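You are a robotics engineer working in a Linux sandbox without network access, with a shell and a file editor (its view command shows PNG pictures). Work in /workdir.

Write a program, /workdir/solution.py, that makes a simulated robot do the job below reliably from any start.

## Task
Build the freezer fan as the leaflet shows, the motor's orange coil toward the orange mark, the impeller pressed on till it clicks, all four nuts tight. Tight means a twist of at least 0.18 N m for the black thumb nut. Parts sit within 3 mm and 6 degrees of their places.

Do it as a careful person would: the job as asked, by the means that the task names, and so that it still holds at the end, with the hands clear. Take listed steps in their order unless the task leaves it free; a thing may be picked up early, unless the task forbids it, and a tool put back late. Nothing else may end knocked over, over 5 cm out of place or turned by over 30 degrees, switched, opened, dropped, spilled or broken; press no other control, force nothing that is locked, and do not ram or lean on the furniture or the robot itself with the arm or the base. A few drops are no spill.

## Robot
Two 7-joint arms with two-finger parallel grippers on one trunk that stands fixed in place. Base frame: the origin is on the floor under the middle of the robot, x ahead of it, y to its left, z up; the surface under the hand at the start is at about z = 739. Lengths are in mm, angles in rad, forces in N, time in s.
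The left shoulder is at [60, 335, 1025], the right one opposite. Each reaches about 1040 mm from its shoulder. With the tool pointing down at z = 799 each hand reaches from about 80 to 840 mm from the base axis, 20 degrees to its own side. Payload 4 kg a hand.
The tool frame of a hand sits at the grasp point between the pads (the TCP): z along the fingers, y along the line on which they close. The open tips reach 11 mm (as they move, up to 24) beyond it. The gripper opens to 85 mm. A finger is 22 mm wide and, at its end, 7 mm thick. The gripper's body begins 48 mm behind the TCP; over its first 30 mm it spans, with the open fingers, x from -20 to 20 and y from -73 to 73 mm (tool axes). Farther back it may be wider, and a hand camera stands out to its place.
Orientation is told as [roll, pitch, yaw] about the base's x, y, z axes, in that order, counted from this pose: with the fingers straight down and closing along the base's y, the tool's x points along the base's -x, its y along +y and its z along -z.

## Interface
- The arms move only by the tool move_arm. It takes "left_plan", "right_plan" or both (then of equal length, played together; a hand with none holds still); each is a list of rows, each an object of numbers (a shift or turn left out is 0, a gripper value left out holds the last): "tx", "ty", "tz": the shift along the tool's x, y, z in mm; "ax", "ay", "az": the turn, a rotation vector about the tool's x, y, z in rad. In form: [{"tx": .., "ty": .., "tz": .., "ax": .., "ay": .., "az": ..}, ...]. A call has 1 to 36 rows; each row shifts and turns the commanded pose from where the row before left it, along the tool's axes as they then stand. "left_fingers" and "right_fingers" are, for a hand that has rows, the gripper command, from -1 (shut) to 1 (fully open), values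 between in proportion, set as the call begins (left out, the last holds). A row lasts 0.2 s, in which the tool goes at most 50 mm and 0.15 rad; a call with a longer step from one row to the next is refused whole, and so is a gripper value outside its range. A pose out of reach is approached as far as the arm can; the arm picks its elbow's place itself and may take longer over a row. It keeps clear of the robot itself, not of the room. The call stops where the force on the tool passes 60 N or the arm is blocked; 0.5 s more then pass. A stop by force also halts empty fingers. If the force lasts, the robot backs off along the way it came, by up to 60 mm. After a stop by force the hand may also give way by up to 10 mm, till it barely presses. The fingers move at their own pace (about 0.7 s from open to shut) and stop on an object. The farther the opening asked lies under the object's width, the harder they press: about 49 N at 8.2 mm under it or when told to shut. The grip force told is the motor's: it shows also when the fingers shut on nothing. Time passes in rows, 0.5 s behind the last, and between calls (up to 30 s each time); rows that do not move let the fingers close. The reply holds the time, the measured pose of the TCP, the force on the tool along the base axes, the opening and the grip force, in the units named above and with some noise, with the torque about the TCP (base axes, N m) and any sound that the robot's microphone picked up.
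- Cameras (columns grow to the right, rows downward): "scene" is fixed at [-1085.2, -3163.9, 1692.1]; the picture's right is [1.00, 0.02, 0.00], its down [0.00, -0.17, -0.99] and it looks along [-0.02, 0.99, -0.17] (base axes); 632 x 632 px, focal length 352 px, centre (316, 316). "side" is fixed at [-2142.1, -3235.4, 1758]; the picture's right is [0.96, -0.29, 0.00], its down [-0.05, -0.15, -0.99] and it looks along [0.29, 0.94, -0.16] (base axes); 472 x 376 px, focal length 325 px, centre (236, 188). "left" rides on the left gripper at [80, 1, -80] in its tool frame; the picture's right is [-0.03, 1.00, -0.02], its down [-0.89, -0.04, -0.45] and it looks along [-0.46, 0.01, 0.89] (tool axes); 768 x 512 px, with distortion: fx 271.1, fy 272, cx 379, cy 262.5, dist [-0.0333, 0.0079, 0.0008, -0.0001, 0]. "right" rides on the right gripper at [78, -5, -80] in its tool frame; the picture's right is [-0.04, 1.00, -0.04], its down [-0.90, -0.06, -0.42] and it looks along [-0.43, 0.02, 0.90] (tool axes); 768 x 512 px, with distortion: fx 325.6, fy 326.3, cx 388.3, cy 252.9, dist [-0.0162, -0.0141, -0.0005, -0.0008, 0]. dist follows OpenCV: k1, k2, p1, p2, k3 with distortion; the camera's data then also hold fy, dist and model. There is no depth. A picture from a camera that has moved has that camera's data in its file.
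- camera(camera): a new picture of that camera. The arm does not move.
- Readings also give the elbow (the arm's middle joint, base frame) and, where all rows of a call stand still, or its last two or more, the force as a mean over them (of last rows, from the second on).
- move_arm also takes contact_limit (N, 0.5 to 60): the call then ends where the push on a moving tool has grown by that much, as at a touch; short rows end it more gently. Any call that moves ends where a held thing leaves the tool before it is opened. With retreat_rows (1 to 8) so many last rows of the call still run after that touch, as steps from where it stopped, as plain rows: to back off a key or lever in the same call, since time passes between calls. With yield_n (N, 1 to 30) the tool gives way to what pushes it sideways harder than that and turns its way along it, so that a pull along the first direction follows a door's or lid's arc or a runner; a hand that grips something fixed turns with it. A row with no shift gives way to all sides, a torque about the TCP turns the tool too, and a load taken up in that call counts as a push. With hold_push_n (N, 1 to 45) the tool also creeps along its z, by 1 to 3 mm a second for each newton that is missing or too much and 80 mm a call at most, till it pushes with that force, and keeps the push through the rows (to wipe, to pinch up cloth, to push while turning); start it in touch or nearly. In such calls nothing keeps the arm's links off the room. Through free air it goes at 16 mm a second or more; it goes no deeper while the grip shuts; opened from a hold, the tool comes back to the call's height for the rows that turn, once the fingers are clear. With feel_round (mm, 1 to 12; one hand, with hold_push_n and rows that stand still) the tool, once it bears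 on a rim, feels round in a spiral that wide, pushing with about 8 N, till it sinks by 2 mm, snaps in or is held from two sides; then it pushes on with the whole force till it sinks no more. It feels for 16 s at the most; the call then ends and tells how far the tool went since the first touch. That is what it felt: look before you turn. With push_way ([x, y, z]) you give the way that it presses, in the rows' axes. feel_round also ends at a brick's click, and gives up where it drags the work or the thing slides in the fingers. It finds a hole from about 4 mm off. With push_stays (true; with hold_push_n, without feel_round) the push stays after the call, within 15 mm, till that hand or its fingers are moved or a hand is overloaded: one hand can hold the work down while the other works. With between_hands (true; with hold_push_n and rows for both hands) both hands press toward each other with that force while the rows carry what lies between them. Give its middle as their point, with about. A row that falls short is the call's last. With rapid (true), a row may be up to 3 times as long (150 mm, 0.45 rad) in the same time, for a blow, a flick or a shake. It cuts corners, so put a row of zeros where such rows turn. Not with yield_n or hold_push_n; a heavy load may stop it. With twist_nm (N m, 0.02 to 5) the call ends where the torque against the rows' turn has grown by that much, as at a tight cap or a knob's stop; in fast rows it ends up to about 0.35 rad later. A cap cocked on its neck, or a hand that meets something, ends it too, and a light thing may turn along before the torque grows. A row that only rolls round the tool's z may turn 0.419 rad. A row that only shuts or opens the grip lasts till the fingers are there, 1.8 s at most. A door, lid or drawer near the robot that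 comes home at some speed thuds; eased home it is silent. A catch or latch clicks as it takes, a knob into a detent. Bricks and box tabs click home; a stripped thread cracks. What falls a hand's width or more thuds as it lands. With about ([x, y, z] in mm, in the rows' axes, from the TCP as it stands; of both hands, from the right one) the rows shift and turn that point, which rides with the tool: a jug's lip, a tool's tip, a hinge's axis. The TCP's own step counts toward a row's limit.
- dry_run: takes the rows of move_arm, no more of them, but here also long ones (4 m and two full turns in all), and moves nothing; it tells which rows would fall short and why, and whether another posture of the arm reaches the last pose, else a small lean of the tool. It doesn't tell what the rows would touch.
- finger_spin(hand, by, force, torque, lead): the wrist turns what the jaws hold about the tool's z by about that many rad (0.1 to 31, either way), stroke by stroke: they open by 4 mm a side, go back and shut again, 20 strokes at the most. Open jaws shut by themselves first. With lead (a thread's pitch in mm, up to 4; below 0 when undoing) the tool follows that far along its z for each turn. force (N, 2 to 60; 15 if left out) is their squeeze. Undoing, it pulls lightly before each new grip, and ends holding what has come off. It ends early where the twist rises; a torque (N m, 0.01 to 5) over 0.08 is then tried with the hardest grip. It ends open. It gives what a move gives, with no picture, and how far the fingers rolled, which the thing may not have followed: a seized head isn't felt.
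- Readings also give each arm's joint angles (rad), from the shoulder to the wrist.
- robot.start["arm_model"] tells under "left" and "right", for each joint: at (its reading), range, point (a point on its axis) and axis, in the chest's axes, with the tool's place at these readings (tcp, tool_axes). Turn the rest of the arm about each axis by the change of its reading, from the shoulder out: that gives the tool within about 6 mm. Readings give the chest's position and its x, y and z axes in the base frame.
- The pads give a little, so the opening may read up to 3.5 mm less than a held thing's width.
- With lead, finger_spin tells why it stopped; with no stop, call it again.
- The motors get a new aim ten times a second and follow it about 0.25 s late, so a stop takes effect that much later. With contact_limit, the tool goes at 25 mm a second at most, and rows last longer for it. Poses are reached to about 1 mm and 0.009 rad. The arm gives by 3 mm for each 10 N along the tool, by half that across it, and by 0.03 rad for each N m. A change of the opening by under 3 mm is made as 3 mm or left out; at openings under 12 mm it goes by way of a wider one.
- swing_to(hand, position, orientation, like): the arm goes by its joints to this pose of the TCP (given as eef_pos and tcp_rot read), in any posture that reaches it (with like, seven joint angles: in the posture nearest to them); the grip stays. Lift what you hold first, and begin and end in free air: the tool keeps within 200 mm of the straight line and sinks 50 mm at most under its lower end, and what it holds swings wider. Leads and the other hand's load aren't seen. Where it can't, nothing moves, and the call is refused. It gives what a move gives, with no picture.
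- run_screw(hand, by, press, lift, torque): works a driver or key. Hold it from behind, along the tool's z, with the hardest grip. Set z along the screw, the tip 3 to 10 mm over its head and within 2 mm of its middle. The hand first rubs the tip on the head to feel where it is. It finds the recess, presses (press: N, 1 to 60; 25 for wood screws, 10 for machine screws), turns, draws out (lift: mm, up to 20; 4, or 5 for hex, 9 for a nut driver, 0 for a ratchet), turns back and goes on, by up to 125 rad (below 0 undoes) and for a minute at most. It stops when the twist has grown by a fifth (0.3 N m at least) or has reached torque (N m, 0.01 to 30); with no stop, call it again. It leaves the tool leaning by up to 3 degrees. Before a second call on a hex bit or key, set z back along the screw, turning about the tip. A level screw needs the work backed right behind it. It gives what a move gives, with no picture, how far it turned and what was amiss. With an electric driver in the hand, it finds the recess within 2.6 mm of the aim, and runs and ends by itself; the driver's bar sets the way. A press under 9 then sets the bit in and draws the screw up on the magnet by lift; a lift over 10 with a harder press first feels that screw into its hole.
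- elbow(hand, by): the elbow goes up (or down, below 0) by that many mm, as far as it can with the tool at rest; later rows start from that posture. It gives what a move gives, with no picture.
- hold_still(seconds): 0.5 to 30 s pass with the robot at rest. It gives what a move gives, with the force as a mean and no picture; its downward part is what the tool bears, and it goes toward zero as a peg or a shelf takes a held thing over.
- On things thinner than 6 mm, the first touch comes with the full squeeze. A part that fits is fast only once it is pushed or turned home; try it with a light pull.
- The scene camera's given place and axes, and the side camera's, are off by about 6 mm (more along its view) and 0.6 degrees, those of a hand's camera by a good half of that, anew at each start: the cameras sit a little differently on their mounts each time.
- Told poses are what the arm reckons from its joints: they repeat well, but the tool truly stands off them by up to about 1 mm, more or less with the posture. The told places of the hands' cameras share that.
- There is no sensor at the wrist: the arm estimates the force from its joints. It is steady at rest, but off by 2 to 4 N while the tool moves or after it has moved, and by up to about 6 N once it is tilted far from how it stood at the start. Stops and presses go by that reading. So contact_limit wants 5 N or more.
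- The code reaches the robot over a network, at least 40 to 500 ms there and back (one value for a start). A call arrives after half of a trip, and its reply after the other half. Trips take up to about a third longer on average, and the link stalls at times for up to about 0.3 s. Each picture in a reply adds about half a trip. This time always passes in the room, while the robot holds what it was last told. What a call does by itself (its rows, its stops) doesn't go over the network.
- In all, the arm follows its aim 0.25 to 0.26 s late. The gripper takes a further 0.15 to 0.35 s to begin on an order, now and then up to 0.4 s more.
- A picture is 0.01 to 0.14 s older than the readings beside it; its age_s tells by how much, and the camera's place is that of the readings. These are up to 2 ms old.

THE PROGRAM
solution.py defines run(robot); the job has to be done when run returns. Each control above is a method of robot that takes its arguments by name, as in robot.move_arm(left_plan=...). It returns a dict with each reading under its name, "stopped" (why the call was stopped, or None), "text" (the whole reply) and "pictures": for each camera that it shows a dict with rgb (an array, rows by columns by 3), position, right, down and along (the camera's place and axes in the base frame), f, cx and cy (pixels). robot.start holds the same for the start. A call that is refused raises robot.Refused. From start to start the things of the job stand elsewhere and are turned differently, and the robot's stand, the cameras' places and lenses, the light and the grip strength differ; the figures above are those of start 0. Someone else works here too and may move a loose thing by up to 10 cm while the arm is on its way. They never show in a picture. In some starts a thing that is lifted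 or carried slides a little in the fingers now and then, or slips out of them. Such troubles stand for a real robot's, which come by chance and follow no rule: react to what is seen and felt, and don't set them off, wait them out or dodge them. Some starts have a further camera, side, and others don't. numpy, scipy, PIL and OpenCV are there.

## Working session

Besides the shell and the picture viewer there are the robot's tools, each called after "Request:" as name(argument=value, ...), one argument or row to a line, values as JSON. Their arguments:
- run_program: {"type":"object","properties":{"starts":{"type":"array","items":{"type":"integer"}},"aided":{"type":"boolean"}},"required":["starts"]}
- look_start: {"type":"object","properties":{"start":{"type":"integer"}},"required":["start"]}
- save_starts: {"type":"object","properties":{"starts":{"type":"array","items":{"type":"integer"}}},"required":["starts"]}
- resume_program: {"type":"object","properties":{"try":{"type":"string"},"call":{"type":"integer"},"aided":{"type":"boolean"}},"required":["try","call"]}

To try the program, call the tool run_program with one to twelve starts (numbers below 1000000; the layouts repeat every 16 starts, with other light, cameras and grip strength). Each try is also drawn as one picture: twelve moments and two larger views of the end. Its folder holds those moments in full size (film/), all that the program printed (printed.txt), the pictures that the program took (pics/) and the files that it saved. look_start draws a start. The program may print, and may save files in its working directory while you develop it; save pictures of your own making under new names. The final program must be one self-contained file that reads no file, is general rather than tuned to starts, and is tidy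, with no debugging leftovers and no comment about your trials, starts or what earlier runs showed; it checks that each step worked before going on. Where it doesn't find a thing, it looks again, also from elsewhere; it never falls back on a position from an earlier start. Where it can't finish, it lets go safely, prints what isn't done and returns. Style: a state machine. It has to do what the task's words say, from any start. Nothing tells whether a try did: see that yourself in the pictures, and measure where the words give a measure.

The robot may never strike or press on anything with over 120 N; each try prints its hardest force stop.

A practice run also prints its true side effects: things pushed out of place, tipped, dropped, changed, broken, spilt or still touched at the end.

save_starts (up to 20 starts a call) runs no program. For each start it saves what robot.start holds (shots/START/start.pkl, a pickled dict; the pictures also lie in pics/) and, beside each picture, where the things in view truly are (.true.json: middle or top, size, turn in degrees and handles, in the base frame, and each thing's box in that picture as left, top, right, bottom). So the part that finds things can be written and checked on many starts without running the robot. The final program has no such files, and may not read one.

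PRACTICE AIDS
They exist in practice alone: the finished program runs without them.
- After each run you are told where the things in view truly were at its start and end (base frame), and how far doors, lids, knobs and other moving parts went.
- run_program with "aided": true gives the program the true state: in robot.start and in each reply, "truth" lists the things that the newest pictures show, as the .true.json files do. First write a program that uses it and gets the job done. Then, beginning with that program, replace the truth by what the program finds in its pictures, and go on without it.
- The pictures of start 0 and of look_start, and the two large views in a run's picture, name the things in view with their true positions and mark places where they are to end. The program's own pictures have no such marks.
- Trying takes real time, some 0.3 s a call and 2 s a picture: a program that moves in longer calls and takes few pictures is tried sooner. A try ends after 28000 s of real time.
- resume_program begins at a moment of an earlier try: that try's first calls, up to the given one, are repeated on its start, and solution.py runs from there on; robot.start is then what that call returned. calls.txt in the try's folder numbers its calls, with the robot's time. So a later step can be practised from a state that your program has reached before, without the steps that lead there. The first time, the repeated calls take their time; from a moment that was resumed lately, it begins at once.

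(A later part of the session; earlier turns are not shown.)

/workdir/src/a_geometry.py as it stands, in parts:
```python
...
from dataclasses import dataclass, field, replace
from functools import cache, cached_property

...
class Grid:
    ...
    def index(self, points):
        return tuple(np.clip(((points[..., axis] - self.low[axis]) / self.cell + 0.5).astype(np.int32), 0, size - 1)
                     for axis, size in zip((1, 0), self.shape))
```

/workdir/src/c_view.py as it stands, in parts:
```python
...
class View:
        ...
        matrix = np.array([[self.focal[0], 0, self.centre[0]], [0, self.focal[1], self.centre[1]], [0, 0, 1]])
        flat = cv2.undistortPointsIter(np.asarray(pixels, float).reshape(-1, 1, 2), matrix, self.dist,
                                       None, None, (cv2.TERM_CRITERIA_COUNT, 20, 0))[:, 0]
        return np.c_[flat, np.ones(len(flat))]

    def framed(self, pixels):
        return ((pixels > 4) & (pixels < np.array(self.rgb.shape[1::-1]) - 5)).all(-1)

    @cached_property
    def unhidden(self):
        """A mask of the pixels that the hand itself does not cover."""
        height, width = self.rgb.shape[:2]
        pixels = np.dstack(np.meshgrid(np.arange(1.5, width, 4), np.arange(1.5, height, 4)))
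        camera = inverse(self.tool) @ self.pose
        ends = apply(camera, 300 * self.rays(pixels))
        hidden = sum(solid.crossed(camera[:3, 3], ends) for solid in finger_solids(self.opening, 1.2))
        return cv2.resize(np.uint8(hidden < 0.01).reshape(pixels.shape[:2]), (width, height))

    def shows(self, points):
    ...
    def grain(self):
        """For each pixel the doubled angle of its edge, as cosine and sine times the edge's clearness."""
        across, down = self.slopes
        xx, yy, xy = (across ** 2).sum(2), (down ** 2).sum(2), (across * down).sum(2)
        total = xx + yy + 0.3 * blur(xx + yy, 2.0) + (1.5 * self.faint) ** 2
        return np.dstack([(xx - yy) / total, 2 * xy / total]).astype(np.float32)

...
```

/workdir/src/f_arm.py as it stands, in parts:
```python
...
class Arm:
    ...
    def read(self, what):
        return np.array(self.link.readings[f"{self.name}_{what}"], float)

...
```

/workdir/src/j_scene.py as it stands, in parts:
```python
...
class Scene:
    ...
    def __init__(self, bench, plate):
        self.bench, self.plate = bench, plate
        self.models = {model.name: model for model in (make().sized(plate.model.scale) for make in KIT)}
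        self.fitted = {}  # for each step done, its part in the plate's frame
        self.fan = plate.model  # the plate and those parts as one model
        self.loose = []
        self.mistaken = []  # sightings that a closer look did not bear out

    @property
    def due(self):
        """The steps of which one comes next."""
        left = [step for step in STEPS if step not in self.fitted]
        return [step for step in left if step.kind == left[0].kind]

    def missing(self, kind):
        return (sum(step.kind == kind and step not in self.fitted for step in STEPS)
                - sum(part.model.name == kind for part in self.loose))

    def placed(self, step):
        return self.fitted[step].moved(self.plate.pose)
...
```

```bash
cd /workdir && cat src/m_job.py; cat dev/wrap.py dev/build.sh dev/lg.sh dev/seg.sh dev/replay.py dev/data.py dev/t_plan.py dev/map.py
```

```text
# --------------------------------------------------------------------------------------------- job

PATIENCE = 14  # setbacks in a row after which the job is given up


class Job(Worker):
    """The state machine: each state is a method that does one step, checks it, and gives the next state."""

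    def __init__(self, robot):
        super().__init__(robot)
        self.part = None  # the part that is being dealt with, where it was last seen
        self.step = None
        self.clicked = False
        self.tight = []

    def run(self):
        state = self.survey
        while state:
            try:
                state = state()
            except (Setback, ArithmeticError, LookupError, TypeError, ValueError, cv2.error) as setback:
                state = self.failed(f"{state.__name__}: {setback}")

    def done(self, news):
        print(news)
        self.part, self.setbacks = None, 0
        self.scene.mistaken.clear()
        return self.choose

    def failed(self, news):
        print(news)
        self.setbacks += 1
        return self.recover if self.setbacks < PATIENCE + 4 else self.report

    # Looking

    def survey(self):
        """Calibrates the cameras, maps the bench, and finds the plate and the parts."""
        for arm in self.arms:
            arm.unfold()
        views = self.overview()
        bench = self.map_bench(views)
        unknown = Terrain(np.full(MAP.shape, bench.level + STUD_TOP + 6), [bench.leaflet_cloud])
        views += self.sweep(bench.level, unknown)
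        bench, model = self.map_bench(views), plate_model().sized(0.96)
        plates = sightings(model, model.faces, views, bench.floor, bench.top, [])
        if not plates:
            raise Setback("the base plate was not found")
        plates = fit_with_mounts(plates, views)
        close = [view for arm in self.arms[::-1] for view in self.views_of(plates[0].middle + 25 * Z, 250, 5, arm, unknown)]
        plate = marked_side(*fit_with_mounts(plates, views + close), close)
        bench.level = plate.pose[2, 3]
        self.scene = Scene(bench, plate)
        self.scene.take_stock(views, bench.top & ~footprint([plate]))
        return self.done(f"base plate and {len(self.scene.loose)} parts found")

    def choose(self):
        """Decides what comes next."""
        scene = self.scene
        if not scene.fitted and self.setbacks < 4 and overreach(studs_of(scene.plate), self.arms) > 0:
            return self.slide
        if IMPELLER in scene.fitted and not self.clicked:
            return self.click
        if not scene.due:
            return self.tighten if len(self.tight) < len(NUTS) else self.retire
        self.part = next((part for part in scene.loose if part.model.name == scene.due[0].kind), None)
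        return self.inspect if self.part else self.search

    def search(self):
        """Looks over the whole bench again."""
        scene, kind = self.scene, self.scene.due[0].kind
        scene.take_stock(self.sweep(scene.bench.level, scene.overhead()), scene.bench.top)
        if not any(part.model.name == kind for part in scene.loose):
            scene.mistaken.clear()
            raise Setback(f"no {kind} was found")
        return self.choose

    def search_near(self):
        """Looks around the place where a part was last seen; it may also have slid home."""
        scene = self.scene
        spot, self.part = np.array([*self.part.middle[:2], scene.bench.level + 20]), None
        views = self.views_of(spot, 290, 5)
        if norm(spot - scene.plate.middle) < 120:
            for self.step in scene.due:
                if scene.seated(self.step, views):
                    return self.check
        scene.take_stock(views, scene.bench.top & (norm(MAP.points(spot[2]) - spot) < 190))
        return self.choose

    def inspect(self):
        """Measures the chosen part from close by."""
        scene, part = self.scene, self.part
        found = scene.identify(part, self.views_of(part.middle, 155 + part.model.radius / 2, 3))
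        scene.loose.remove(part)
        if not found:
            scene.mistaken.append(part)
            raise Setback(f"the {part.model.name} is not where it was seen")
        scene.loose.append(found)
        self.part = found
        return self.plan

    # Moving a part

    def plan(self):
        """Works out the grip; if a neighbour leaves no room for any, that one is moved first."""
        scene, part = self.scene, self.part
        self.carry = plan_carry(scene, part, self.arms, self.whims(part.model))
        if self.carry:
            return self.pick
        crowd = [other for other in scene.loose if other is not part and gap_between(part, other) < 35]
        if not crowd or self.setbacks >= PATIENCE:
            raise Setback(f"there is no way to grip the {part.model.name}")
        self.setbacks += 1
        self.part = min(crowd, key=lambda other: gap_between(part, other) + self.chance.uniform(0, 25))
        return self.inspect

    def pick(self):
        """Goes over the part, sees that it is still there, and grips it."""
        carry, arm = self.carry, self.carry.arm
        part, others = Part(self.part.model, carry.origin), self.scene.others(self.part)
        self.hover(arm, carry.tool_at(carry.origin), carry.width + SLACK)
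        views = [arm.look()]
        seen = fit(part, views, SLID, others)
        if support(seen, views, others) < SEEN * 0.85 ** (1 + self.setbacks) or norm(seen.middle - part.middle) > 4:
            raise Setback(f"the {part.model.name} is not under the hand")
        carry.origin = seen.pose
        self.grip(arm, carry.tool_at(carry.origin), carry.width)
        carry.load = carry.load.moved(pose_of((seen.middle - carry.held.middle) @ arm.pose[:3, :3] * (1, 0, 1)))
        self.scene.loose.remove(self.part)
        return self.bring if carry.to_seat else self.set_down

    def set_down(self):
        """Lays the part on a free spot."""
        self.scene.loose.insert(0, self.lay_down(self.carry.target))
        self.part = None
        return self.choose

    def bring(self):
        """Carries the part over its seat and lines it up by sight, coming down in two stages."""
        scene, carry, arm = self.scene, self.carry, self.carry.arm
        self.step = min(scene.due, key=lambda step: norm(scene.seat(step).pose[:2, 3] - carry.target[:2, 3]))
        entry = self.step.entry * carry.load.model.scale
        travel(arm, carry.tool_at(carry.target, entry + 30), scene.overhead(), carry.load)
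        for height in (entry + 10, entry + 4):
            if not self.line_up():
                raise Setback("the fan is not where it was")
            arm.move(carry.tool_at(carry.target, height), step=8)
        return self.insert

    def insert(self):
        """Lowers the part by touch till it is home, and lets it go."""
        carry, arm = self.carry, self.carry.arm
        entry, self.link.sounds = self.step.entry * carry.load.model.scale, ""
        for attempt in range(4):
            arm.feel(carry.tool_at(carry.target, entry - 12 if carry.way_left > entry > 30 else -2.5), gently=20)
            if 10 < carry.way_left < entry - 8:
                self.line_up()
                arm.feel(carry.tool_at(carry.target, -2.5))
            if carry.way_left > 1.8 and attempt:
                arm.press(8 + 5 * attempt, **({"feel_round": 3} if carry.way_left > entry - 5 else {}))
            self.line_up()
            if carry.way_left < 1.8:
                self.part = self.release()
                return self.check
            if carry.way_left > entry - 5:
                arm.move(raised(arm.aim, entry + 8 - carry.way_left), step=5)
                self.line_up()
                arm.move(carry.tool_at(carry.target, entry + 4), step=5)
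        raise Setback(f"the {self.step.kind} does not go home")

    def check(self):
        """Sees whether the part sits in its place."""
        scene, step = self.scene, self.step
        part = scene.seated(step, self.find_fan(scene.seat(step).middle))
        if not part:
            self.part = scene.seat(step)
            scene.loose.insert(0, self.part)
            raise Setback(f"the {step.kind} does not sit in its place")
        scene.record(step, part)
        return self.done(f"{step.kind} fitted")

    # Working on the fan

    def slide(self):
        """Pulls the plate nearer by one of its studs."""
        scene = self.scene
        carry = plan_slide(scene, self.arms, self.whims(scene.plate.model))
        if not carry:
            raise Setback("the base plate cannot be pulled nearer")
        arm, like = carry.arm, inverse(scene.plate.pose) @ carry.origin
        self.hover(arm, carry.tool_at(carry.origin), carry.width + 2 * SLACK)
        self.grip(arm, self.see_fan(arm) @ carry.tool_at(carry.origin), carry.width)
        arm.feel(at_height(carry.tool_at(carry.target), arm.aim[2, 3]), limit=12)
        scene.plate = Part(scene.plate.model, carry.held.pose @ inverse(like))
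        arm.fingers(carry.width + 2 * SLACK)
        self.find_fan(scene.plate.middle)
        if overreach(studs_of(scene.plate), self.arms) > 0:
            raise Setback("the base plate is still too far off")
        return self.done("base plate pulled within reach")

    def click(self):
        """Presses on the impeller's hub with the shut fingers, ever harder, till it clicks."""
        scene = self.scene
        if "snap" not in self.link.sounds:
            impeller = scene.placed(IMPELLER)
            arm, tool = plan_poke(apply(impeller.pose, Z * impeller.model.cloud[:, 2].max()), self.arms)
            self.hover(arm, tool, 0)
            tool = self.see_fan(arm) @ tool
            arm.move(raised(tool, 8), step=8)
            if arm.feel(raised(tool, -3)) > 6:
                raise Setback("something is in the way over the impeller")
            for force in (20, 32, 45):
                if "snap" not in self.link.sounds:
                    arm.press(force)
            arm.move(raised(tool, 20), step=10)
        if "snap" not in self.link.sounds:
            raise Setback("the impeller did not click")
        self.clicked = True
        scene.record(IMPELLER, scene.seated(IMPELLER, self.find_fan(scene.seat(IMPELLER).middle)) or scene.placed(IMPELLER))
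        return self.done("impeller clicked")

    def tighten(self):
        """One hand steadies the fan by a nut while the other runs a nut down and twists it tight."""
        scene = self.scene
        left = [step for step in NUTS if step not in self.tight]
        step, width = left[self.setbacks % len(left)], scene.models["nut"].pinches[0][2]
        spinner, holder, hold = plan_tightening(scene, step, self.arms)
        self.hover(holder, hold, width + SLACK)
        self.grip(holder, self.see_fan(holder) @ hold, width)
        travel(spinner, raised(over_nut(spinner, scene.seat(step)), 25), scene.overhead(), opening=width + SLACK)
        self.see_fan(spinner)
        self.grip(spinner, over_nut(spinner, scene.on_stud(step)), width)
        down = self.run_down(spinner, over_nut(spinner, scene.seat(step))[2, 3] - NUT_TRAVEL - 2.5)
        twist = self.twist_tight(spinner, holder, width) if down else 0.0
        self.park(spinner)
        holder.fingers(width + SLACK)
        sunk = scene.measure_nut(step, self.find_fan(scene.seat(step).middle))
        if twist < TWIST_ASKED or sunk < NUT_TRAVEL - 1.5:
            raise Setback(f"the nut has run down {sunk:.1f} mm and borne {twist:.2f} N m only")
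        self.tight.append(step)
        return self.done(f"nut run down {sunk:.1f} mm and tightened with {twist:.2f} N m or more")

    # Starting over, and ending

    def recover(self):
        """Puts back what is held, frees the hands, and finds out what has changed."""
        if self.carry and self.part not in self.scene.loose:
            self.part = self.carry.held
            if self.carry.arm.grips(self.carry.width):
                self.part = self.lay_down(self.carry.origin)
                self.scene.loose.append(self.part)
        self.carry = None
        for arm in self.arms:
            if arm.read("grasp_force") > 2:
                arm.fingers(arm.opening + SLACK)
        if not self.scene:
            return self.survey if self.setbacks < 4 else self.report
        if not any(arm.parked for arm in self.arms):
            self.park(min(self.arms, key=lambda arm: lean_of(arm.pose)))
        if self.setbacks > PATIENCE:
            return self.retire
        self.find_fan(self.scene.plate.middle + 50 * Z)
        return self.search_near if self.part and self.part not in self.scene.loose else self.choose

    def retire(self):
        """Takes the hands clear."""
        for arm in self.arms:
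            self.park(arm)
        return self.report

    def report(self):
        """Says what is not done."""
        left = [f"{step.kind} not fitted" for step in STEPS if not self.scene or step not in self.scene.fitted]
        left += ["impeller not clicked"] * (not self.clicked) + ["nut not tight"] * (len(NUTS) - len(self.tight))
        print("Not done: " + ", ".join(left) if left else "The fan is built.")


def run(robot):
    Job(robot).run()


# ---- development wrapper
import time as _t, pickle as _pk, traceback as _tb, resource as _rs, sys as _sys
np.set_printoptions(precision=2,suppress=True,linewidth=220)
_LOG=open('log.txt','w'); _T0=_t.time(); _print=print
class _D: n=0; pics=0; truth={}; views=[]; job=None; last=[]
def log(*a): _print(f'[{_D.n} p{_D.pics}]',*a,file=_LOG,flush=True)
def print(*a): _print(*a); log('>>>',*a)
def _ps(p): return f'{p[:3,3].round(1)} y{np.degrees(yaw_of(p)):.1f} t{np.degrees(tilt_of(p)):.1f}'
def _tr(part):
    ts=[t for t in _D.last if t['name'].endswith(part.model.name.replace('fan','plate')) and 'centre' in t]
    if not ts: return ''
    c=apply(part.pose,(part.model.cloud.min(0)+part.model.cloud.max(0))/2); t=min(ts,key=lambda t:norm(t['centre']-c))
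    return f"TRUTH d={(c-t['centre']).round(1)} y{t.get('yaw')} t{t.get('tilt')}"
_call=Link.call
def _logged(self,control,**a):
    t=_t.time(); _D.n+=1; r=_call(self,control,**a)
    if control=='camera':
        _D.pics+=1; _D.last=r.get('truth',[])
        for x in _D.last:
            if 'centre' in x: _D.truth[(x['name'],tuple(np.round(np.array(x['centre'])/3)))]=x
    else:
        h=a.get('hand') or ('left' if 'left_plan' in a else 'right')
        ex=[l for l in r['text'].split('\n') if not l.startswith(('time_s','left_','right_','chest')) and 'allow a turn' not in l]
        log(f"   {r['time_s']} {h[0]} {control[:6]}",{k.replace(h+'_',''):(len(v) if k.endswith('plan') else np.round(v,2).tolist()) for k,v in a.items() if k!='hand'},r[h+'_eef_pos'],r[h+'_tcp_rot'],'F',r[h+'_ft_force'],'Mz',r[h+'_moment'][2],'w',r[h+'_width'],r[h+'_grasp_force'],' | '.join(ex).replace("the force on the tool changed by as much as was asked; the commanded pose now lies on the row's line, as far along as the tool got",'TOUCH'),f'({_t.time()-t:.1f}s)')
    return r
Link.call=_logged
def _after(owner,name,fn):
    f=getattr(owner,name) if owner else globals()[name]
    def g(*a,**k):
        t=_t.process_time(); r=f(*a,**k)
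        try: m=fn(r,*a,**k)
        except Exception: m=_tb.format_exc()
        if m: log(f' {name}:',m,f'({_t.process_time()-t:.1f}s)')
        return r
    g.__name__=name
    if owner: setattr(owner,name,g)
    else: globals()[name]=g
def _looked(v,arm):
    v.n=_D.pics; _D.views.append(dict(n=_D.pics,call=_D.n,hand=arm.name,told=v.told,tool=v.tool,opening=v.opening,error=arm.mount.error,truth=_D.last,elbow=arm.read('elbow'),q=arm.read('joint angles'),scene=_brief(_D.job)))
def _brief(j):
    S=j.scene; c=j.carry
    return S and dict(plate=S.plate.pose,scale=S.plate.model.scale,fitted={STEPS.index(k):v.pose for k,v in S.fitted.items()},loose=[(p.model.name,p.pose) for p in S.loose],load=c and (c.load.model.name,c.load.pose),clicked=j.clicked,tight=[STEPS.index(k) for k in j.tight])
_after(Arm,'look',_looked)
_after(Arm,'twist_about',lambda r,a,p:f"{r:.3f} F{a.read('ft_force')} M{a.read('moment')}")
_after(Scene,'track',lambda r,S,v,h=():f'{r} {_ps(S.plate.pose)} s={support(Part(S.fan,S.plate.pose),v,[*S.loose,*h]):.2f} {_tr(S.plate)}')
_after(Scene,'identify',lambda r,S,p,v:f'{p.model.name} '+(f'{_ps(r.pose)} moved {norm(r.middle-p.middle):.1f} s={support(r,v,S.others(p)):.2f} {_tr(r)}' if r else f'NONE {_ps(p.pose)} {_tr(p)}'))
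def _seated(r,S,st,v):
    p=r or refit(S.seat(st),v,S.others(st),RESTING)[0]
    return f'{st.kind} {bool(r)} off {_ps(inverse(S.seat(st).pose)@p.pose)} s={support(p,v,S.others(st)):.2f} {_tr(p)}'
_after(Scene,'seated',_seated)
def _stock(r,S,v,reg):
    _D.last=list(_D.truth.values())
    return ''.join(f'\n      {p.model.name} {_ps(p.pose)} {_tr(p)}' for p in S.loose) or 'none'
_after(Scene,'take_stock',_stock)
_after(None,'in_hand',lambda r,l,v,o:f'shift {r.middle-l.middle} turn {np.degrees(rotvec_of(r.pose@inverse(l.pose)))} s={support(r.moved(v.tool),[v],o):.2f} {_tr(r.moved(v.tool))}')
def _carry(c,*a): return c and f'{c.arm.name} cost {c.cost:.2f} seat {c.to_seat} w{c.width:.1f} load {c.load.middle} lean {np.degrees([lean_of(c.tool_at(c.origin)),lean_of(c.tool_at(c.target))])} to {_ps(c.target)}' or 'NONE'
_after(None,'plan_carry',_carry); _after(None,'plan_slide',_carry)
_after(None,'plan_tightening',lambda r,*a:f'spinner {r[0].name} hold {r[2][:3,3]} lean {np.degrees(lean_of(r[2])):.0f}')
_after(Worker,'map_bench',lambda b,j,v:f'level {b.level:.1f} front {b.front} boards {b.boards.sum()*9} leaflet {b.leaflet.pose[:3,3]} {b.leaflet.half} room {j.arms[0].room}')
_after(Worker,'line_up',lambda r,j:f'off {j.carry.held.middle-Part(j.carry.load.model,j.carry.target).middle}')
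_STATES=[]
def _dump(j):
    b=j.scene and {k:(vars(v) if k=='leaflet' else v) for k,v in vars(j.scene.bench).items() if k!='leaflet_cloud'}
    _pk.dump(dict(bench=b,views=_D.views,truth=list(_D.truth.values()),states=_STATES,arms=[{k:(v.error if k=='mount' else v) for k,v in vars(a).items() if k!='link'} for a in j.arms]),open('state.pkl','wb'))
def _state(name):
    f=getattr(Job,name)
    def g(j):
        _D.job=j; log(f'== {name}  sim {j.link.readings.get("time_s")} real {_t.time()-_T0:.0f} cpu {_t.process_time():.0f} mem {_rs.getrusage(0).ru_maxrss//1000}')
        if name=='choose': _STATES.append((_D.n,_brief(j)))
        if name in('choose','report','recover'): _dump(j)
        if name=='choose' and STOP(j) or _t.time()-_T0>LIMIT and name in('choose','recover') and not getattr(j,'quit',0): j.quit=1; return j.retire if j.scene else None
        try: return f(j)
        except Exception as e:
            if not isinstance(e,Setback): print(_tb.format_exc()); _dump(j); return None
            raise
    g.__name__=name; setattr(Job,name,g)
for _n in [n for n,f in vars(Job).items() if callable(f) and n not in('__init__','run','done','failed')]: _state(_n)
#!/bin/bash
# usage: build.sh 'stop condition on j' limit_seconds
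cd /workdir; (cat src/*.py dev/wrap.py; echo "STOP=lambda j: ${1:-False}"; echo "LIMIT=${2:-9000}") > solution.py; python -m py_compile solution.py && python -c "exec(open('/workdir/solution.py').read())" && rm -f log.txt && echo built
#!/bin/bash
# short log: lg.sh run [pattern]
grep -v " move_a \| swing_ \|^      \|== choose\|== plan" /workdir/runs/$1/log.txt | grep -E "${2:-.}" | sed -E 's/ +/ /g; s/\[ /[/g; s/ \]/]/g; s/\. /.0 /g' | cut -c1-${3:-170}
#!/bin/bash
# seg.sh run firstcall lastcall [width] : full log between two calls
awk -v a=$2 -v b=$3 '/^\[/{n=substr($1,2)+0} n>=a&&n<=b' /workdir/runs/$1/log.txt | grep -v "== choose\|== plan" | sed -E "s/ +/ /g; s/\[ /[/g; s/ \]/]/g; s/move_a //; s/\{'plan': /{/; s/'contact_limit'/cl/; s/'fingers'/f/; s/stopped in row/row/; s/, / /g; s/ \([0-9.]+s\)$//; s/'push_way': \[[^]]*\]//; s/ \((left|right) hand\)//; s/ sim [0-9].*//" | cut -c1-${4:-210}
# rebuilds scene, arms and views of a logged run
exec(open('/workdir/dev/data.py').read())
class FakeLink:
    readings={}
class Run:
    def __init__(s,d):
        s.d=d if '/' in d else glob.glob(f'/workdir/runs/{d}')[0]; s.D=D=pickle.load(open(s.d+'/state.pkl','rb'))
        s.bench=Bench.__new__(Bench); vars(s.bench).update(D['bench'] or {})
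        if D['bench']: s.bench.leaflet=Solid(**s.bench.leaflet)
        s.arms=[]
        for a in D['arms']:
            arm=Arm.__new__(Arm); vars(arm).update(a); arm.mount=Mount(a['mount']); arm.link=FakeLink(); arm.aim=arm.home; s.arms.append(arm)
        s.files=[f for f in sorted(glob.glob(s.d+'/pics/*.png')) if not os.path.basename(f).startswith('000')]
        s.truth=D['truth']; s.states=D['states']
    def scene(s,b=None):
        b=b or s.states[0][1]
        S=Scene(s.bench,Part(plate_model().sized(b['scale']),b['plate']))
        if hasattr(s,'models'): S.models=s.models
        s.models=S.models
        S.loose=[Part(S.models[k],p) for k,p in b['loose']]
        for k,p in b['fitted'].items(): S.record(STEPS[k],Part(S.models[STEPS[k].kind],b['plate']@p))
        S.load=b['load'] and Part(S.models[b['load'][0]],b['load'][1])
        return S
    def view(s,n):
        m=s.D['views'][n-1]; own=f'{s.d}/v{n:03d}.png'; f=own if os.path.exists(own) else s.files[n-1]
        c=json.load(open(f"{s.d}/pics/000_{m['hand']}.json")); c['rgb']=np.array(Image.open(f).convert('RGB'))
        v=View(c,s.arms[m['hand']=='right'].mount,m['told'],m['tool'],m['opening']); v.meta=m; v.hand=m['hand']; v.n=n; return v
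    def at(s,n): return s.scene(s.D['views'][n-1]['scene'])
def ps(p): return f'{p[:3,3].round(1)} y{np.degrees(yaw_of(p)):.1f} t{np.degrees(tilt_of(p)):.1f}'
def cs(c): return c and f'{c.arm.name[0]} {c.cost:.1f} {"" if c.to_seat else "VIA "}w{c.width:.0f} lean {np.degrees([lean_of(c.tool_at(c.origin)),lean_of(c.tool_at(c.target))]).round()}' or 'NONE'
import glob,json,pickle,os,time,sys
from PIL import Image
exec(compile(''.join(open(f).read() for f in sorted(glob.glob('/workdir/src/*.py'))),'SRC','exec'))
np.set_printoptions(precision=2,suppress=True,linewidth=200)
KEYS={'plate':'base plate','cushion':'cushion','fan motor':'motor','ring':'drip ring','impeller':'impeller','spacer':'spacer','shroud':'shroud','fan guard':'guard','nut':'nut'}
def kind(t):
    for k,v in KEYS.items():
        if t['name'].endswith(k): return v
def load(d):
    META,T=pickle.load(open(f'{d}/meta.pkl','rb'))
    fs=[f for f in sorted(glob.glob(f'{d}/pics/*.png')) if not os.path.basename(f).startswith('000')]
    V=[]; MT={'left':Mount(),'right':Mount()}
    for m,f in zip(META,fs):
        assert m['hand'] in f
        c=json.load(open(f[:-4]+'.json')); c['rgb']=np.array(Image.open(f).convert('RGB'))
        v=View(c,MT[m['hand']],m['pose'],m['tool'],m['opening']); v.meta=m; v.tag=m['tag']; v.hand=m['hand']; v.file=f; V.append(v)
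    return V,T
FULL=[d for d in sorted(glob.glob('/workdir/runs/01[12]_start*')) if len(glob.glob(d+'/pics/*.png'))>60]
def save(ims,cols,out='/tmp/m.jpg'):
    h=max(i.shape[0] for i in ims); w=max(i.shape[1] for i in ims); W=np.zeros((h*-(-len(ims)//cols),w*cols,3),np.uint8)
    for k,i in enumerate(ims): W[h*(k//cols):h*(k//cols)+i.shape[0],w*(k%cols):w*(k%cols)+i.shape[1]]=i if i.ndim==3 else i[...,None]
    Image.fromarray(W).save(out,quality=90)
MK={m.name:m for m in (f() for f in(plate_model,cushion_model,motor_model,ring_model,impeller_model,spacer_model,shroud_model,guard_model,nut_model))}
def true_part(t,scale):
    k=kind(t); m=MK[k].sized(scale); ya=np.radians(t['yaw']+(6 if k=='impeller' else 0)); c=np.array(t['centre'],float)
    if t['tilt']>45: 
        R=turn(Z*ya)@turn(Y*PI/2); return Part(m,pose_of(c-R@(Z*m.cloud[:,2].max()/2),R))
    p=pose_of((*c[:2],c[2]-m.cloud[:,2].max()/2),turn(Z*ya))
    return Part(m,p@pose_of((0,8.5*scale*(k=='motor'),0)))
def overlay(part,v,others=(),size=300,text=''):
    P=part.outline(v.eye)[0][part.visible(v,others)]; uv=v.project(P)
    if len(uv)<8: return np.zeros((size,size,3),np.uint8)
    _,_,o,c=edge_terms(part,v,others,5); W=(np.minimum(2.5*c,1)*np.exp(-.5*o**2)).max(1)
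    c=(uv.min(0)+uv.max(0))/2;k=size*.8/np.ptp(uv,axis=0).max();M=np.array([[k,0,size/2-k*c[0]],[0,k,size/2-k*c[1]]])
    im=cv2.warpAffine((255*(v.rgb/255)**.75).astype(np.uint8),M,(size,size),flags=cv2.INTER_CUBIC)
    for p,w in zip((uv-c)*k+size/2,W): cv2.circle(im,tuple(np.round(p).astype(int)),1,(0,255,0) if w>.5 else (255,0,255),-1)
    cv2.putText(im,text,(3,12),0,.45,(255,255,0),1)
    return im
exec(open('/workdir/dev/replay.py').read())
def whole(S,arms,verbose=True):
    out=[]; bias={a:0. for a in arms}
    o=overreach(studs_of(S.plate),arms)
    if o>0:
        t=time.time(); c=plan_slide(S,arms,bias); out.append(f'slide {o:.0f} {cs(c)}')
        if c:
            new=c.target@inverse(c.origin)@S.plate.pose; out[-1]+=f' by {(new[:2,3]-S.plate.pose[:2,3]).round()} {np.degrees(wrap(yaw_of(new)-yaw_of(S.plate.pose))):.0f} left {overreach(studs_of(Part(S.plate.model,new)),arms):.0f} ({time.time()-t:.0f}s)'; S.plate=Part(S.plate.model,new)
    while S.due:
        p=next((p for p in S.loose if p.model.name==S.due[0].kind),None); t=time.time()
        c=p and plan_carry(S,p,arms,bias); out.append(f'{S.due[0].kind} {cs(c)} ({time.time()-t:.0f}s)')
        if p: S.loose.remove(p)
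        if c and not c.to_seat: S.loose.insert(0,Part(p.model,c.target)); continue
        st=min(S.due,key=lambda st:norm(S.seat(st).pose[:2,3]-c.target[:2,3])) if c else S.due[0]
        S.record(st,S.seat(st))
    for st in NUTS:
        t=time.time()
        try: sp,h,tool=plan_tightening(S,st,arms); out.append(f'tight {sp.name[0]} lean {np.degrees(lean_of(tool)):.0f} d {norm((tool[:3,3]+20*tool[:3,2]-S.seat(st).middle)[:2]):.0f} ({time.time()-t:.0f}s)')
        except Setback as e: out.append('tight NONE')
    return out
if __name__=='__main__':
  for d in sys.argv[1:]:
    R=Run(d); S=R.scene()
    S.loose=[Part(p.model,p.model.lying(np.zeros(3),yaw_of(p.pose),np.array([*p.middle[:2],S.bench.floor[MAP.index(p.middle)]]))) if p.model.name=='cushion' else p for p in S.loose]
    print(d,'scale %.3f'%S.plate.model.scale,'; '.join(whole(S,R.arms)))
exec(open('/workdir/dev/replay.py').read())
def mapimg(R,S=None,extra=()):
    S=S or R.scene(); G=Grid(1.5); P=G.points(R.bench.level+BOARD); tot=np.zeros((*G.shape,3)); W=np.zeros(G.shape)+1e-12
    for n in range(1,31):
        v=R.view(n); w=v.shows(P)*((v.eye[2]-P[...,2])/norm(P-v.eye))**14; tot+=sample(v.rgb,v.project(P))*w[...,None]; W+=w
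    im=np.uint8(tot/W[...,None])
    for m,c in((R.bench.boards,(255,0,255)),(R.bench.top,(0,0,255)),(footprint([*S.others(),*extra]),(0,255,0))):
        cs_,_=cv2.findContours(np.uint8(m),cv2.RETR_EXTERNAL,cv2.CHAIN_APPROX_SIMPLE); cv2.drawContours(im,[k*2 for k in cs_],-1,c,1)
    return np.ascontiguousarray(np.rot90(im[::-1])[90:-90,60:-60])
if __name__=='__main__': save([mapimg(Run(d)) for d in sys.argv[1:]],2 if len(sys.argv)>2 else 1)
```

```bash
cd /workdir && ls runs | tr '\n' ' '; df -h /workdir | tail -1; free -m; python dev/map.py 015_start161 015_start162 015_start164 015_start166
```

```text
002_start0 003_start0 005_start0 006_start0 007_start0 008_start0 009_start0 010_start0 011_start12 011_start13 011_start15 011_start2 011_start3 011_start4 011_start5 011_start8 012_start0 013_start0 014_start160 014_start166 015_start160 015_start161 015_start162 015_start163 015_start164 015_start165 015_start166 015_start175 /dev/vda        252G  2.9G   79G   4% /
               total        used        free      shared  buff/cache   available
Mem:            3983         321        3698          13         173        3661
Swap:              0           0           0
```

View /tmp/m.jpg

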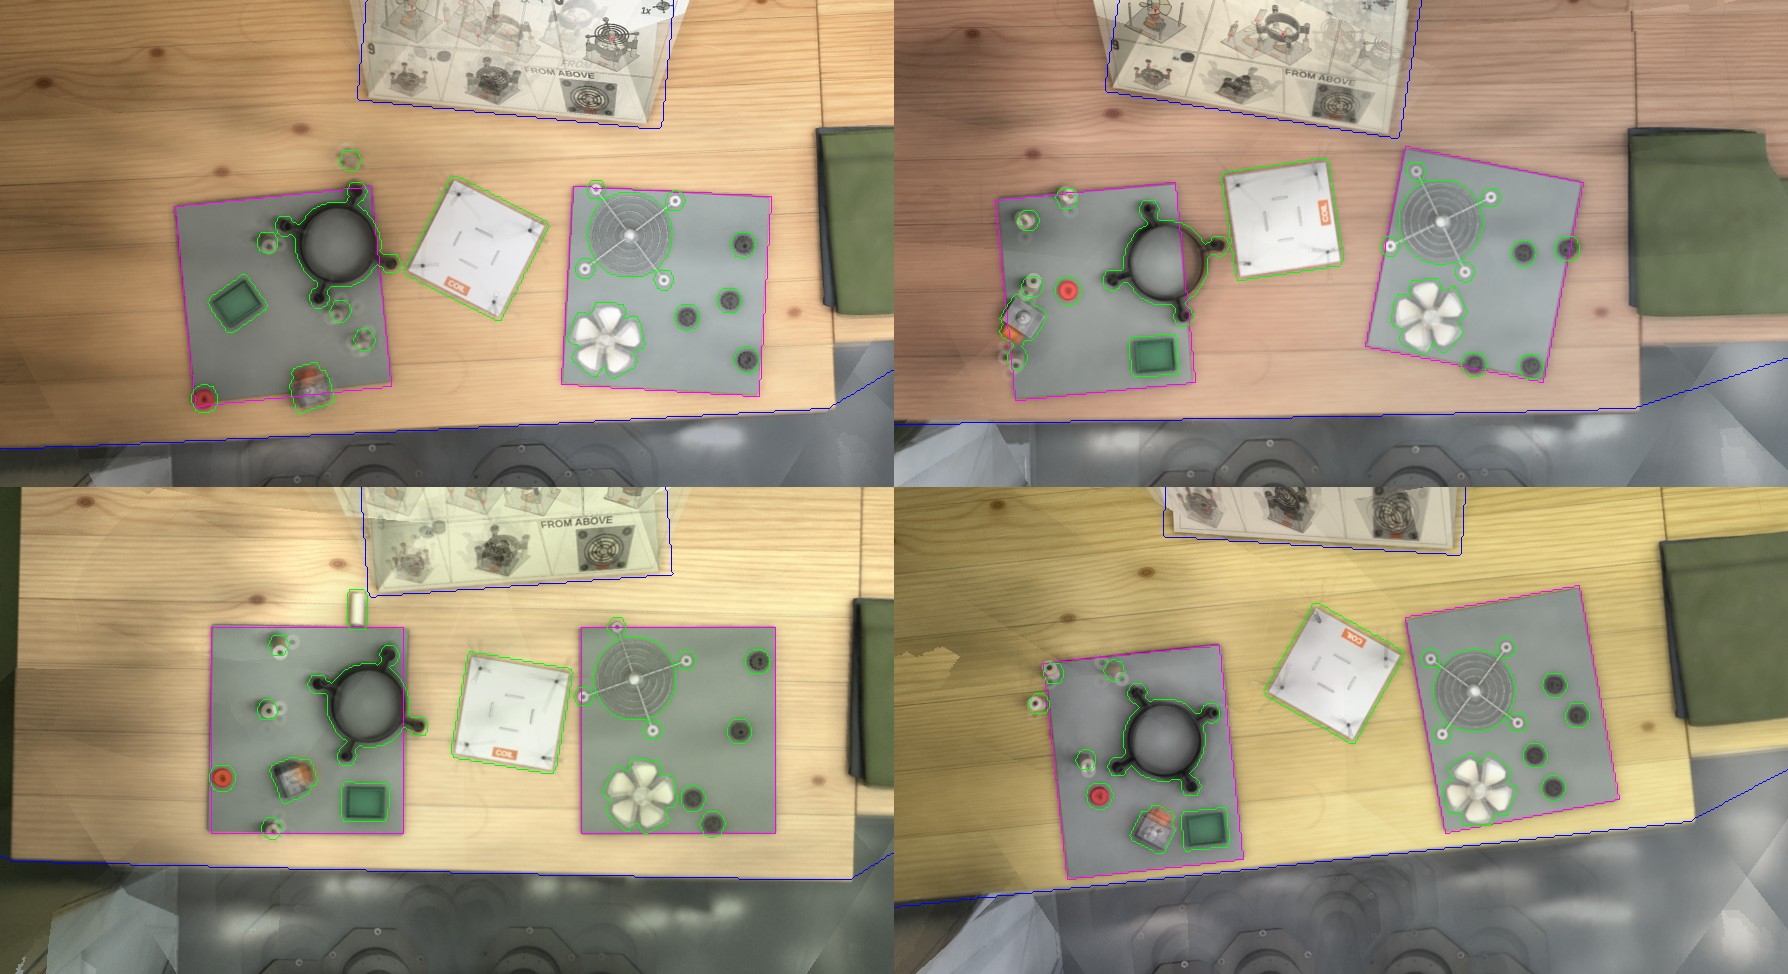

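```bash
cd /workdir && ls runs/015_start161 runs/015_start161/film | head -40; cat runs/015_start161/printed.txt | tail -30; for r in 161 162 163 164 166; do dev/lg.sh 015_start$r 'plan_slide|track' | head -4; done; dev/lg.sh 015_start163 '==' | awk 'NR%6==1' | head -20
```

```text
runs/015_start161:
calls.txt
film
film.png
log.txt
pics
printed.txt
solution.py
state.pkl

runs/015_start161/film:
00_0s.png
01_45s.png
02_88s.png
03_143s.png
04_243s.png
05_340s.png
06_479s.png
07_666s.png
08_921s.png
09_1080s.png
10_1263s.png
11_1430s.png
base plate and 14 parts found
slide: the base plate is still too far off
base plate pulled within reach
cushion fitted
motor fitted
drip ring fitted
impeller fitted
impeller clicked
spacer fitted
spacer fitted
spacer fitted
spacer fitted
shroud fitted
guard fitted
insert: the nut does not go home
nut fitted
insert: the nut does not go home
nut fitted
insert: the nut does not go home
inspect: the nut is not where it was seen
nut fitted
nut fitted
Not done: nut not tight, nut not tight, nut not tight, nut not tight
[89 p40] plan_slide: left cost 0.22 seat False w5.6 load [59.9 59.9 84.41] lean [0.1 0.1] to [586.4 -60.4 731.4] y63.1 t0.1 (0.2s)
[91 p41] track: True [642.4 -44.8 731.3] y-117.0 t0.1 s=0.88 TRUTH d=[-0.6 -0.9 1.6] y-117.0 t0 (0.1s)
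[101 p43] track: False [587.1 -60.1 731.1] y-116.7 t0.1 s=0.21 TRUTH d=[-17.0 -7.1 1.4] y-105.0 t0 (0.7s)
[109 p47] track: True [602.6 -52.9 731.3] y-105.1 t0.1 s=0.83 TRUTH d=[-1.4 0.1 1.6] y-105.0 t0 (0.1s)
[91 p40] plan_slide: left cost 0.10 seat False w5.5 load [83.89 -0.0 83.75] lean [0.08 0.08] to [590.6 63.1 734.] y98.4 t0.1 (0.2s)
[93 p41] track: True [686.3 86.7 733.7] y8.3 t0.1 s=0.83 TRUTH d=[-0.6 -0.3 1.5] y8.0 t0 (0.1s)
[103 p43] track: False [592.6 66.0 733.5] y8.8 t0.3 s=0.21 TRUTH d=[-14.5 -27.8 1.3] y30.0 t0 (0.6s)
[111 p47] track: True [606.4 93.9 733.6] y30.0 t0.1 s=0.79 TRUTH d=[-0.6 -0.0 1.4] y30.0 t0 (0.1s)
[88 p40] plan_slide: left cost 0.18 seat False w5.5 load [82.63 -0.0 82.74] lean [0.08 0.08] to [614.9 -25.5 730.8] y98.1 t0.1 (0.2s)
[90 p41] track: True [654.9 -25.3 730.6] y-171.9 t0.0 s=0.84 TRUTH d=[-0.1 -0.3 0.5] y-172.0 t0 (0.1s)
[100 p43] track: True [619.3 -20.6 730.8] y-167.6 t0.0 s=0.82 TRUTH d=[0.3 -0.6 0.7] y-168.0 t0 (0.1s)
[113 p48] track: True [619.0 -21.0 731.4] y-167.7 t0.1 s=0.88 TRUTH d=[0.1 -1.0 1.3] y-168.0 t0 (0.1s)
[89 p40] plan_slide: left cost 0.29 seat False w5.4 load [82.0 -0.0 82.23] lean [0.2 0.2] to [603.4 -89.4 748.5] y80.2 t0.2 (0.2s)
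[91 p41] track: True [675.1 -96.8 748.3] y-99.8 t0.1 s=0.78 TRUTH d=[-1.0 -0.7 0.8] y-100.0 t0 (0.1s)
[101 p43] track: False [605.5 -90.9 748.5] y-99.5 t0.5 s=0.14 TRUTH d=[-20.0 -19.6 1.] y-80.0 t0 (0.6s)
[109 p47] track: True [624.4 -72.2 748.4] y-80.0 t0.1 s=0.77 TRUTH d=[-0.6 -1.1 0.9] y-80.0 t0 (0.1s)
[90 p40] plan_slide: left cost 0.24 seat False w5.3 load [57.15 -57.15 81.28] lean [0.17 0.17] to [599.3 41.9 748.2] y150.6 t0.2 (0.2s)
[92 p41] track: True [735.2 9.7 747.8] y60.6 t0.1 s=0.80 TRUTH d=[-0.8 -1.2 2.5] y61.0 t0 (0.1s)
[102 p43] track: True [704.0 4.9 748.1] y53.4 t0.3 s=0.40 TRUTH d=[-3.3 -1.0 2.8] y52.0 t0 (0.6s)
[108 p46] track: True [706.3 4.9 748.2] y51.4 t0.1 s=0.73 TRUTH d=[-0.8 -1.0 2.9] y52.0 t0 (0.2s)
[0 p0] == survey sim 0.0 real 0 cpu 0 mem 107
[119 p50] == check sim 293.8 real 420 cpu 74 mem 722
[148 p61] == inspect sim 359.8 real 482 cpu 81 mem 722
[181 p73] == pick sim 438.3 real 560 cpu 90 mem 722
[220 p85] == pick sim 525.9 real 650 cpu 97 mem 722
[251 p96] == bring sim 594.5 real 712 cpu 101 mem 722
[283 p108] == insert sim 669.8 real 783 cpu 106 mem 722
[314 p120] == check sim 743.7 real 862 cpu 111 mem 722
[345 p132] == inspect sim 810.8 real 936 cpu 121 mem 722
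[377 p144] == pick sim 899.2 real 1036 cpu 136 mem 722
[406 p154] == bring sim 962.1 real 1104 cpu 140 mem 722
[437 p165] == insert sim 1034.4 real 1179 cpu 146 mem 722
[465 p175] == check sim 1100.0 real 1252 cpu 152 mem 722
```

```bash
cd /workdir && python - <<'E'
import re
def sub(f,a,b,n=1):
    s=open(f).read(); assert s.count(a)>=1,(f,a); assert n!=1 or s.count(a)==1,(f,a,s.count(a)); open(f,'w').write(s.replace(a,b))
open('dev/ed.py','w').write('''import glob
def sub(f,a,b,n=1):
    f=glob.glob(f'/workdir/src/{f}_*.py')[0] if len(f)<3 else f
    s=open(f).read(); assert s.count(a)==n,(f,a,s.count(a)); open(f,'w').write(s.replace(a,b))
def cut(f,a,z,b):
    """replace from a up to (not including) z"""
    f=glob.glob(f'/workdir/src/{f}_*.py')[0] if len(f)<3 else f
    s=open(f).read(); assert s.count(a)==1,(f,a,s.count(a)); i=s.index(a); j=s.index(z,i+1) if z else len(s); open(f,'w').write(s[:i]+b+s[j:])
''')
exec(open('dev/ed.py').read())
sub('a','from functools import cache, cached_property','from functools import cache, cached_property, lru_cache')
sub('c','''    @cached_property
    def slopes(self):
''','''    @property
    @lru_cache(maxsize=6)
    def slopes(self):
''')
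sub('c','''        return np.dstack([(xx - yy) / total, 2 * xy / total]).astype(np.float32)''','''        return np.int16(1000 * np.dstack([(xx - yy) / total, 2 * xy / total]))''')
sub('c',"as cosine and sine times the edge's clearness.","as cosine and sine times its clearness (up to 1000).")
E
grep -n "reach" runs/015_start164/log.txt | head -5 | cut -c1-600; dev/seg.sh 015_start164 112 150 260
```

```text
110:[130 p54] >>> base plate pulled within reach
316:[293 p121]    774.0 l move_a {'plan': 9, 'contact_limit': 5.5} [560.9, 117.2, 814.1] [0.0, -0.67, -3.122] F [0.1, 0.0, -0.6] Mz 0.02 w 39.2 9.0 left hand out of reach, approached as far as the arm can: row 1 (row 1: joint 6 at its end (1 is at the shoulder); short by 6.0 mm and 0.035 rad) (1.9s)
320:[295 p121]    778.9 l move_a {'plan': 2} [559.2, 117.7, 835.4] [0.011, -0.668, -3.127] F [-0.4, -2.4, -1.5] Mz -0.48 w 56.8 0.0 left hand out of reach, approached as far as the arm can: row 1 (row 1: joint 6 at its end (1 is at the shoulder); short by 22.0 mm and 0.0 rad) (1.4s)
321:[295 p121] >>> inspect: the left arm stopped on its way: out of reach
323:[296 p121]    780.3 l move_a {'plan': 2} [557.6, 119.0, 851.5] [0.008, -0.658, -3.119] F [0.7, -1.2, -1.9] Mz -0.02 w 56.8 0.1 left hand out of reach, approached as far as the arm can: row 1 (row 1: joint 6 at its end (1 is at the shoulder); short by 28.0 mm and 0.0 rad) (1.0s)
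[112 p48] 286.8 l {18 f: 1.0} [611.4 -55.7 905.7] [0.207 -0.07 -2.182] F [-0.2 -1.3 0.1] Mz 0.03 w 85.2 0.1
[114 p49] 295.1 l {31 f: 1.0} [612.4 -52.0 904.9] [-0.197 -0.089 0.216] F [-1.2 -3.2 -1.7] Mz 0.01 w 85.2 0.1
[115 p50] track: True [624.3 -72.1 748.1] y-80.0 t0.2 s=0.75 TRUTH d=[-0.7 -1. 0.6] y-80.0 t0
[115 p50] == slide
[115 p50] plan_slide: left cost 0.22 seat False w5.4 load [82. -0. 82.23] lean [0.16 0.16] to [608.3 -80.1 748.1] y100.0 t0.2
[116 p50] 301.9 l {22 f: -0.4} [557.2 -24.9 891.4] [0.0 0.002 2.531] F [1.0 -1.2 -2.0] Mz 0.08 w 25.6 0.1
[117 p51] track: True [624.3 -71.6 748.2] y-79.9 t0.1 s=0.80 TRUTH d=[-0.7 -0.5 0.7] y-80.0 t0
[118 p51] 304.4 l {2} [557.2 -25.0 891.5] [0.0 0.002 2.531] F [1.0 -1.2 -1.9] Mz 0.1 w 25.6 0.0
[119 p51] 308.5 l {15 cl: 7.0} [557.5 -25.0 833.3] [0.0 0.002 2.531] F [0.6 -2.9 -1.4] Mz -0.13 w 25.6 0.1
[120 p51] 311.2 l {5 f: -1.0} [557.5 -24.9 833.9] [0.0 0.002 2.531] F [1.2 -0.6 0.2] Mz -0.13 w 5.2 57.2
[121 p51] 314.0 l {8 cl: 12} [542.1 -32.1 833.8] [-0.002 0.003 2.534] F [3.0 0.2 -0.8] Mz 0.17 w 5.2 57.6
[122 p51] 316.5 l {5 f: -0.4} [541.2 -33.4 833.6] [-0.002 0.003 2.534] F [-1.3 -1.0 -0.4] Mz -0.01 w 26.0 0.1
[123 p51] 318.3 l {3} [541.3 -33.4 894.7] [0.004 0.004 2.534] F [0.2 -1.9 -0.2] Mz -0.01 w 26.0 0.0
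[124 p51] 321.3 l {9 f: 1.0} [613.1 -88.2 883.3] [0.003 0.0 2.107] F [0.0 -1.2 -0.8] Mz 0.06 w 84.8 0.1
[126 p52] 328.2 l {24 f: 1.0} [609.9 -69.3 884.5] [0.002 -0.003 -1.45] F [-0.4 -0.7 -0.4] Mz 0.02 w 84.8 0.1
[128 p53] 337.6 l {36 f: 1.0} [599.9 -79.1 884.4] [-0.003 0.0 0.394] F [-2.0 -2.1 -0.4] Mz 0.08 w 84.8 0.1
[129 p53] 339.5 l {4 f: 1.0} [599.6 -79.2 884.1] [-0.002 0.0 0.152] F [-0.7 -4.1 -0.4] Mz -0.01 w 84.8 0.0
[130 p54] track: True [612.4 -73.1 748.] y-74.6 t0.1 s=0.73 TRUTH d=[-0.6 -1.1 0.6] y-74.0 t0
[130 p54] >>> base plate pulled within reach
[130 p54] == inspect
[131 p54] 343.6 l {9 f: 1.0} [540.6 123.4 870.5] [0.005 -0.002 0.383] F [-0.8 -1.3 0.2] Mz -0.1 w 84.8 0.1
[133 p55] 352.6 l {35 f: 1.0} [565.8 129.3 866.5] [-0.213 -0.058 -1.524] F [-1.1 -0.9 0.1] Mz -0.07 w 84.8 0.1
[135 p56] 357.9 l {16 f: 1.0} [541.9 97.8 867.0] [-0.215 -0.031 3.005] F [-1.1 -2.0 -1.2] Mz 0.09 w 84.8 0.1
[136 p57] identify: cushion [541.4 122.6 770.4] y-91.2 t179.7 moved 4.4 s=0.81 TRUTH d=[-0.5 -1.5 -0.2] y-91.0 t0
[136 p57] plan_carry: left cost 6.79 seat False w46.4 load [-13.25 0. 9.67] lean [44.74 45.] to [543.7 112. 786.3] y60.0 t90.0
[136 p57] == pick
[137 p57] 369.2 l {18 f: 0.33} [540.8 125.6 804.4] [0.007 0.78 -1.587] F [-0.6 -0.8 -1.2] Mz 0.19 w 56.8 0.0
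[139 p58] 371.7 l {2} [542.0 125.5 804.7] [0.009 0.778 -1.586] F [-0.3 -0.2 -2.4] Mz 0.23 w 56.8 0.1
[140 p58] 374.8 l {10 cl: 7.0} [541.7 125.7 782.3] [-0.005 0.786 -1.595] F [-1.4 -0.8 -0.8] Mz 0.22 w 56.8 0.0
[141 p58] 377.8 l {5 f: -0.12} [541.8 125.3 790.7] [0.002 0.791 -1.588] F [-3.1 -0.3 13.9] Mz 0.23 w 41.2 19.1
[141 p58] == set_down
[142 p58] 379.7 l {36} [541.5 125.3 877.5] [0.004 0.778 -1.592] F [1.9 0.7 -1.4] Mz 0.2 w 37.6 0.1 row 5: the held thing left the tool; the commanded pose is now the measured one
[142 p58] >>> set_down: the left arm stopped on its way: row 5: the held thing left the tool; the commanded pose is now the measured one
[142 p58] == recover
[143 p58] 382.5 l {8 f: 1.0} [614.2 -74.1 907.8] [0.002 0.0 -1.442] F [-1.8 -2.8 0.6] Mz -0.04 w 84.8 0.1
[145 p59] 388.8 l {21 f: 1.0} [597.1 -91.4 903.8] [-0.22 -0.028 2.416] F [-0.8 -1.2 0.5] Mz -0.05 w 84.8 0.1
[147 p60] 392.4 l {8 f: 1.0} [624.6 -55.6 905.4] [0.199 -0.099 2.981] F [-3.0 -1.9 0.1] Mz -0.07 w 84.8 0.0
[148 p61] track: True [612.2 -73.1 747.9] y-74.5 t0.1 s=0.77 TRUTH d=[-0.7 -1. 0.4] y-74.0 t0
[148 p61] == search_near
[149 p61] 396.1 l {7 f: 1.0} [573.0 120.9 956.7] [0.002 -0.002 3.119] F [-2.4 -1.4 -0.9] Mz 0.02 w 84.8 0.0
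```

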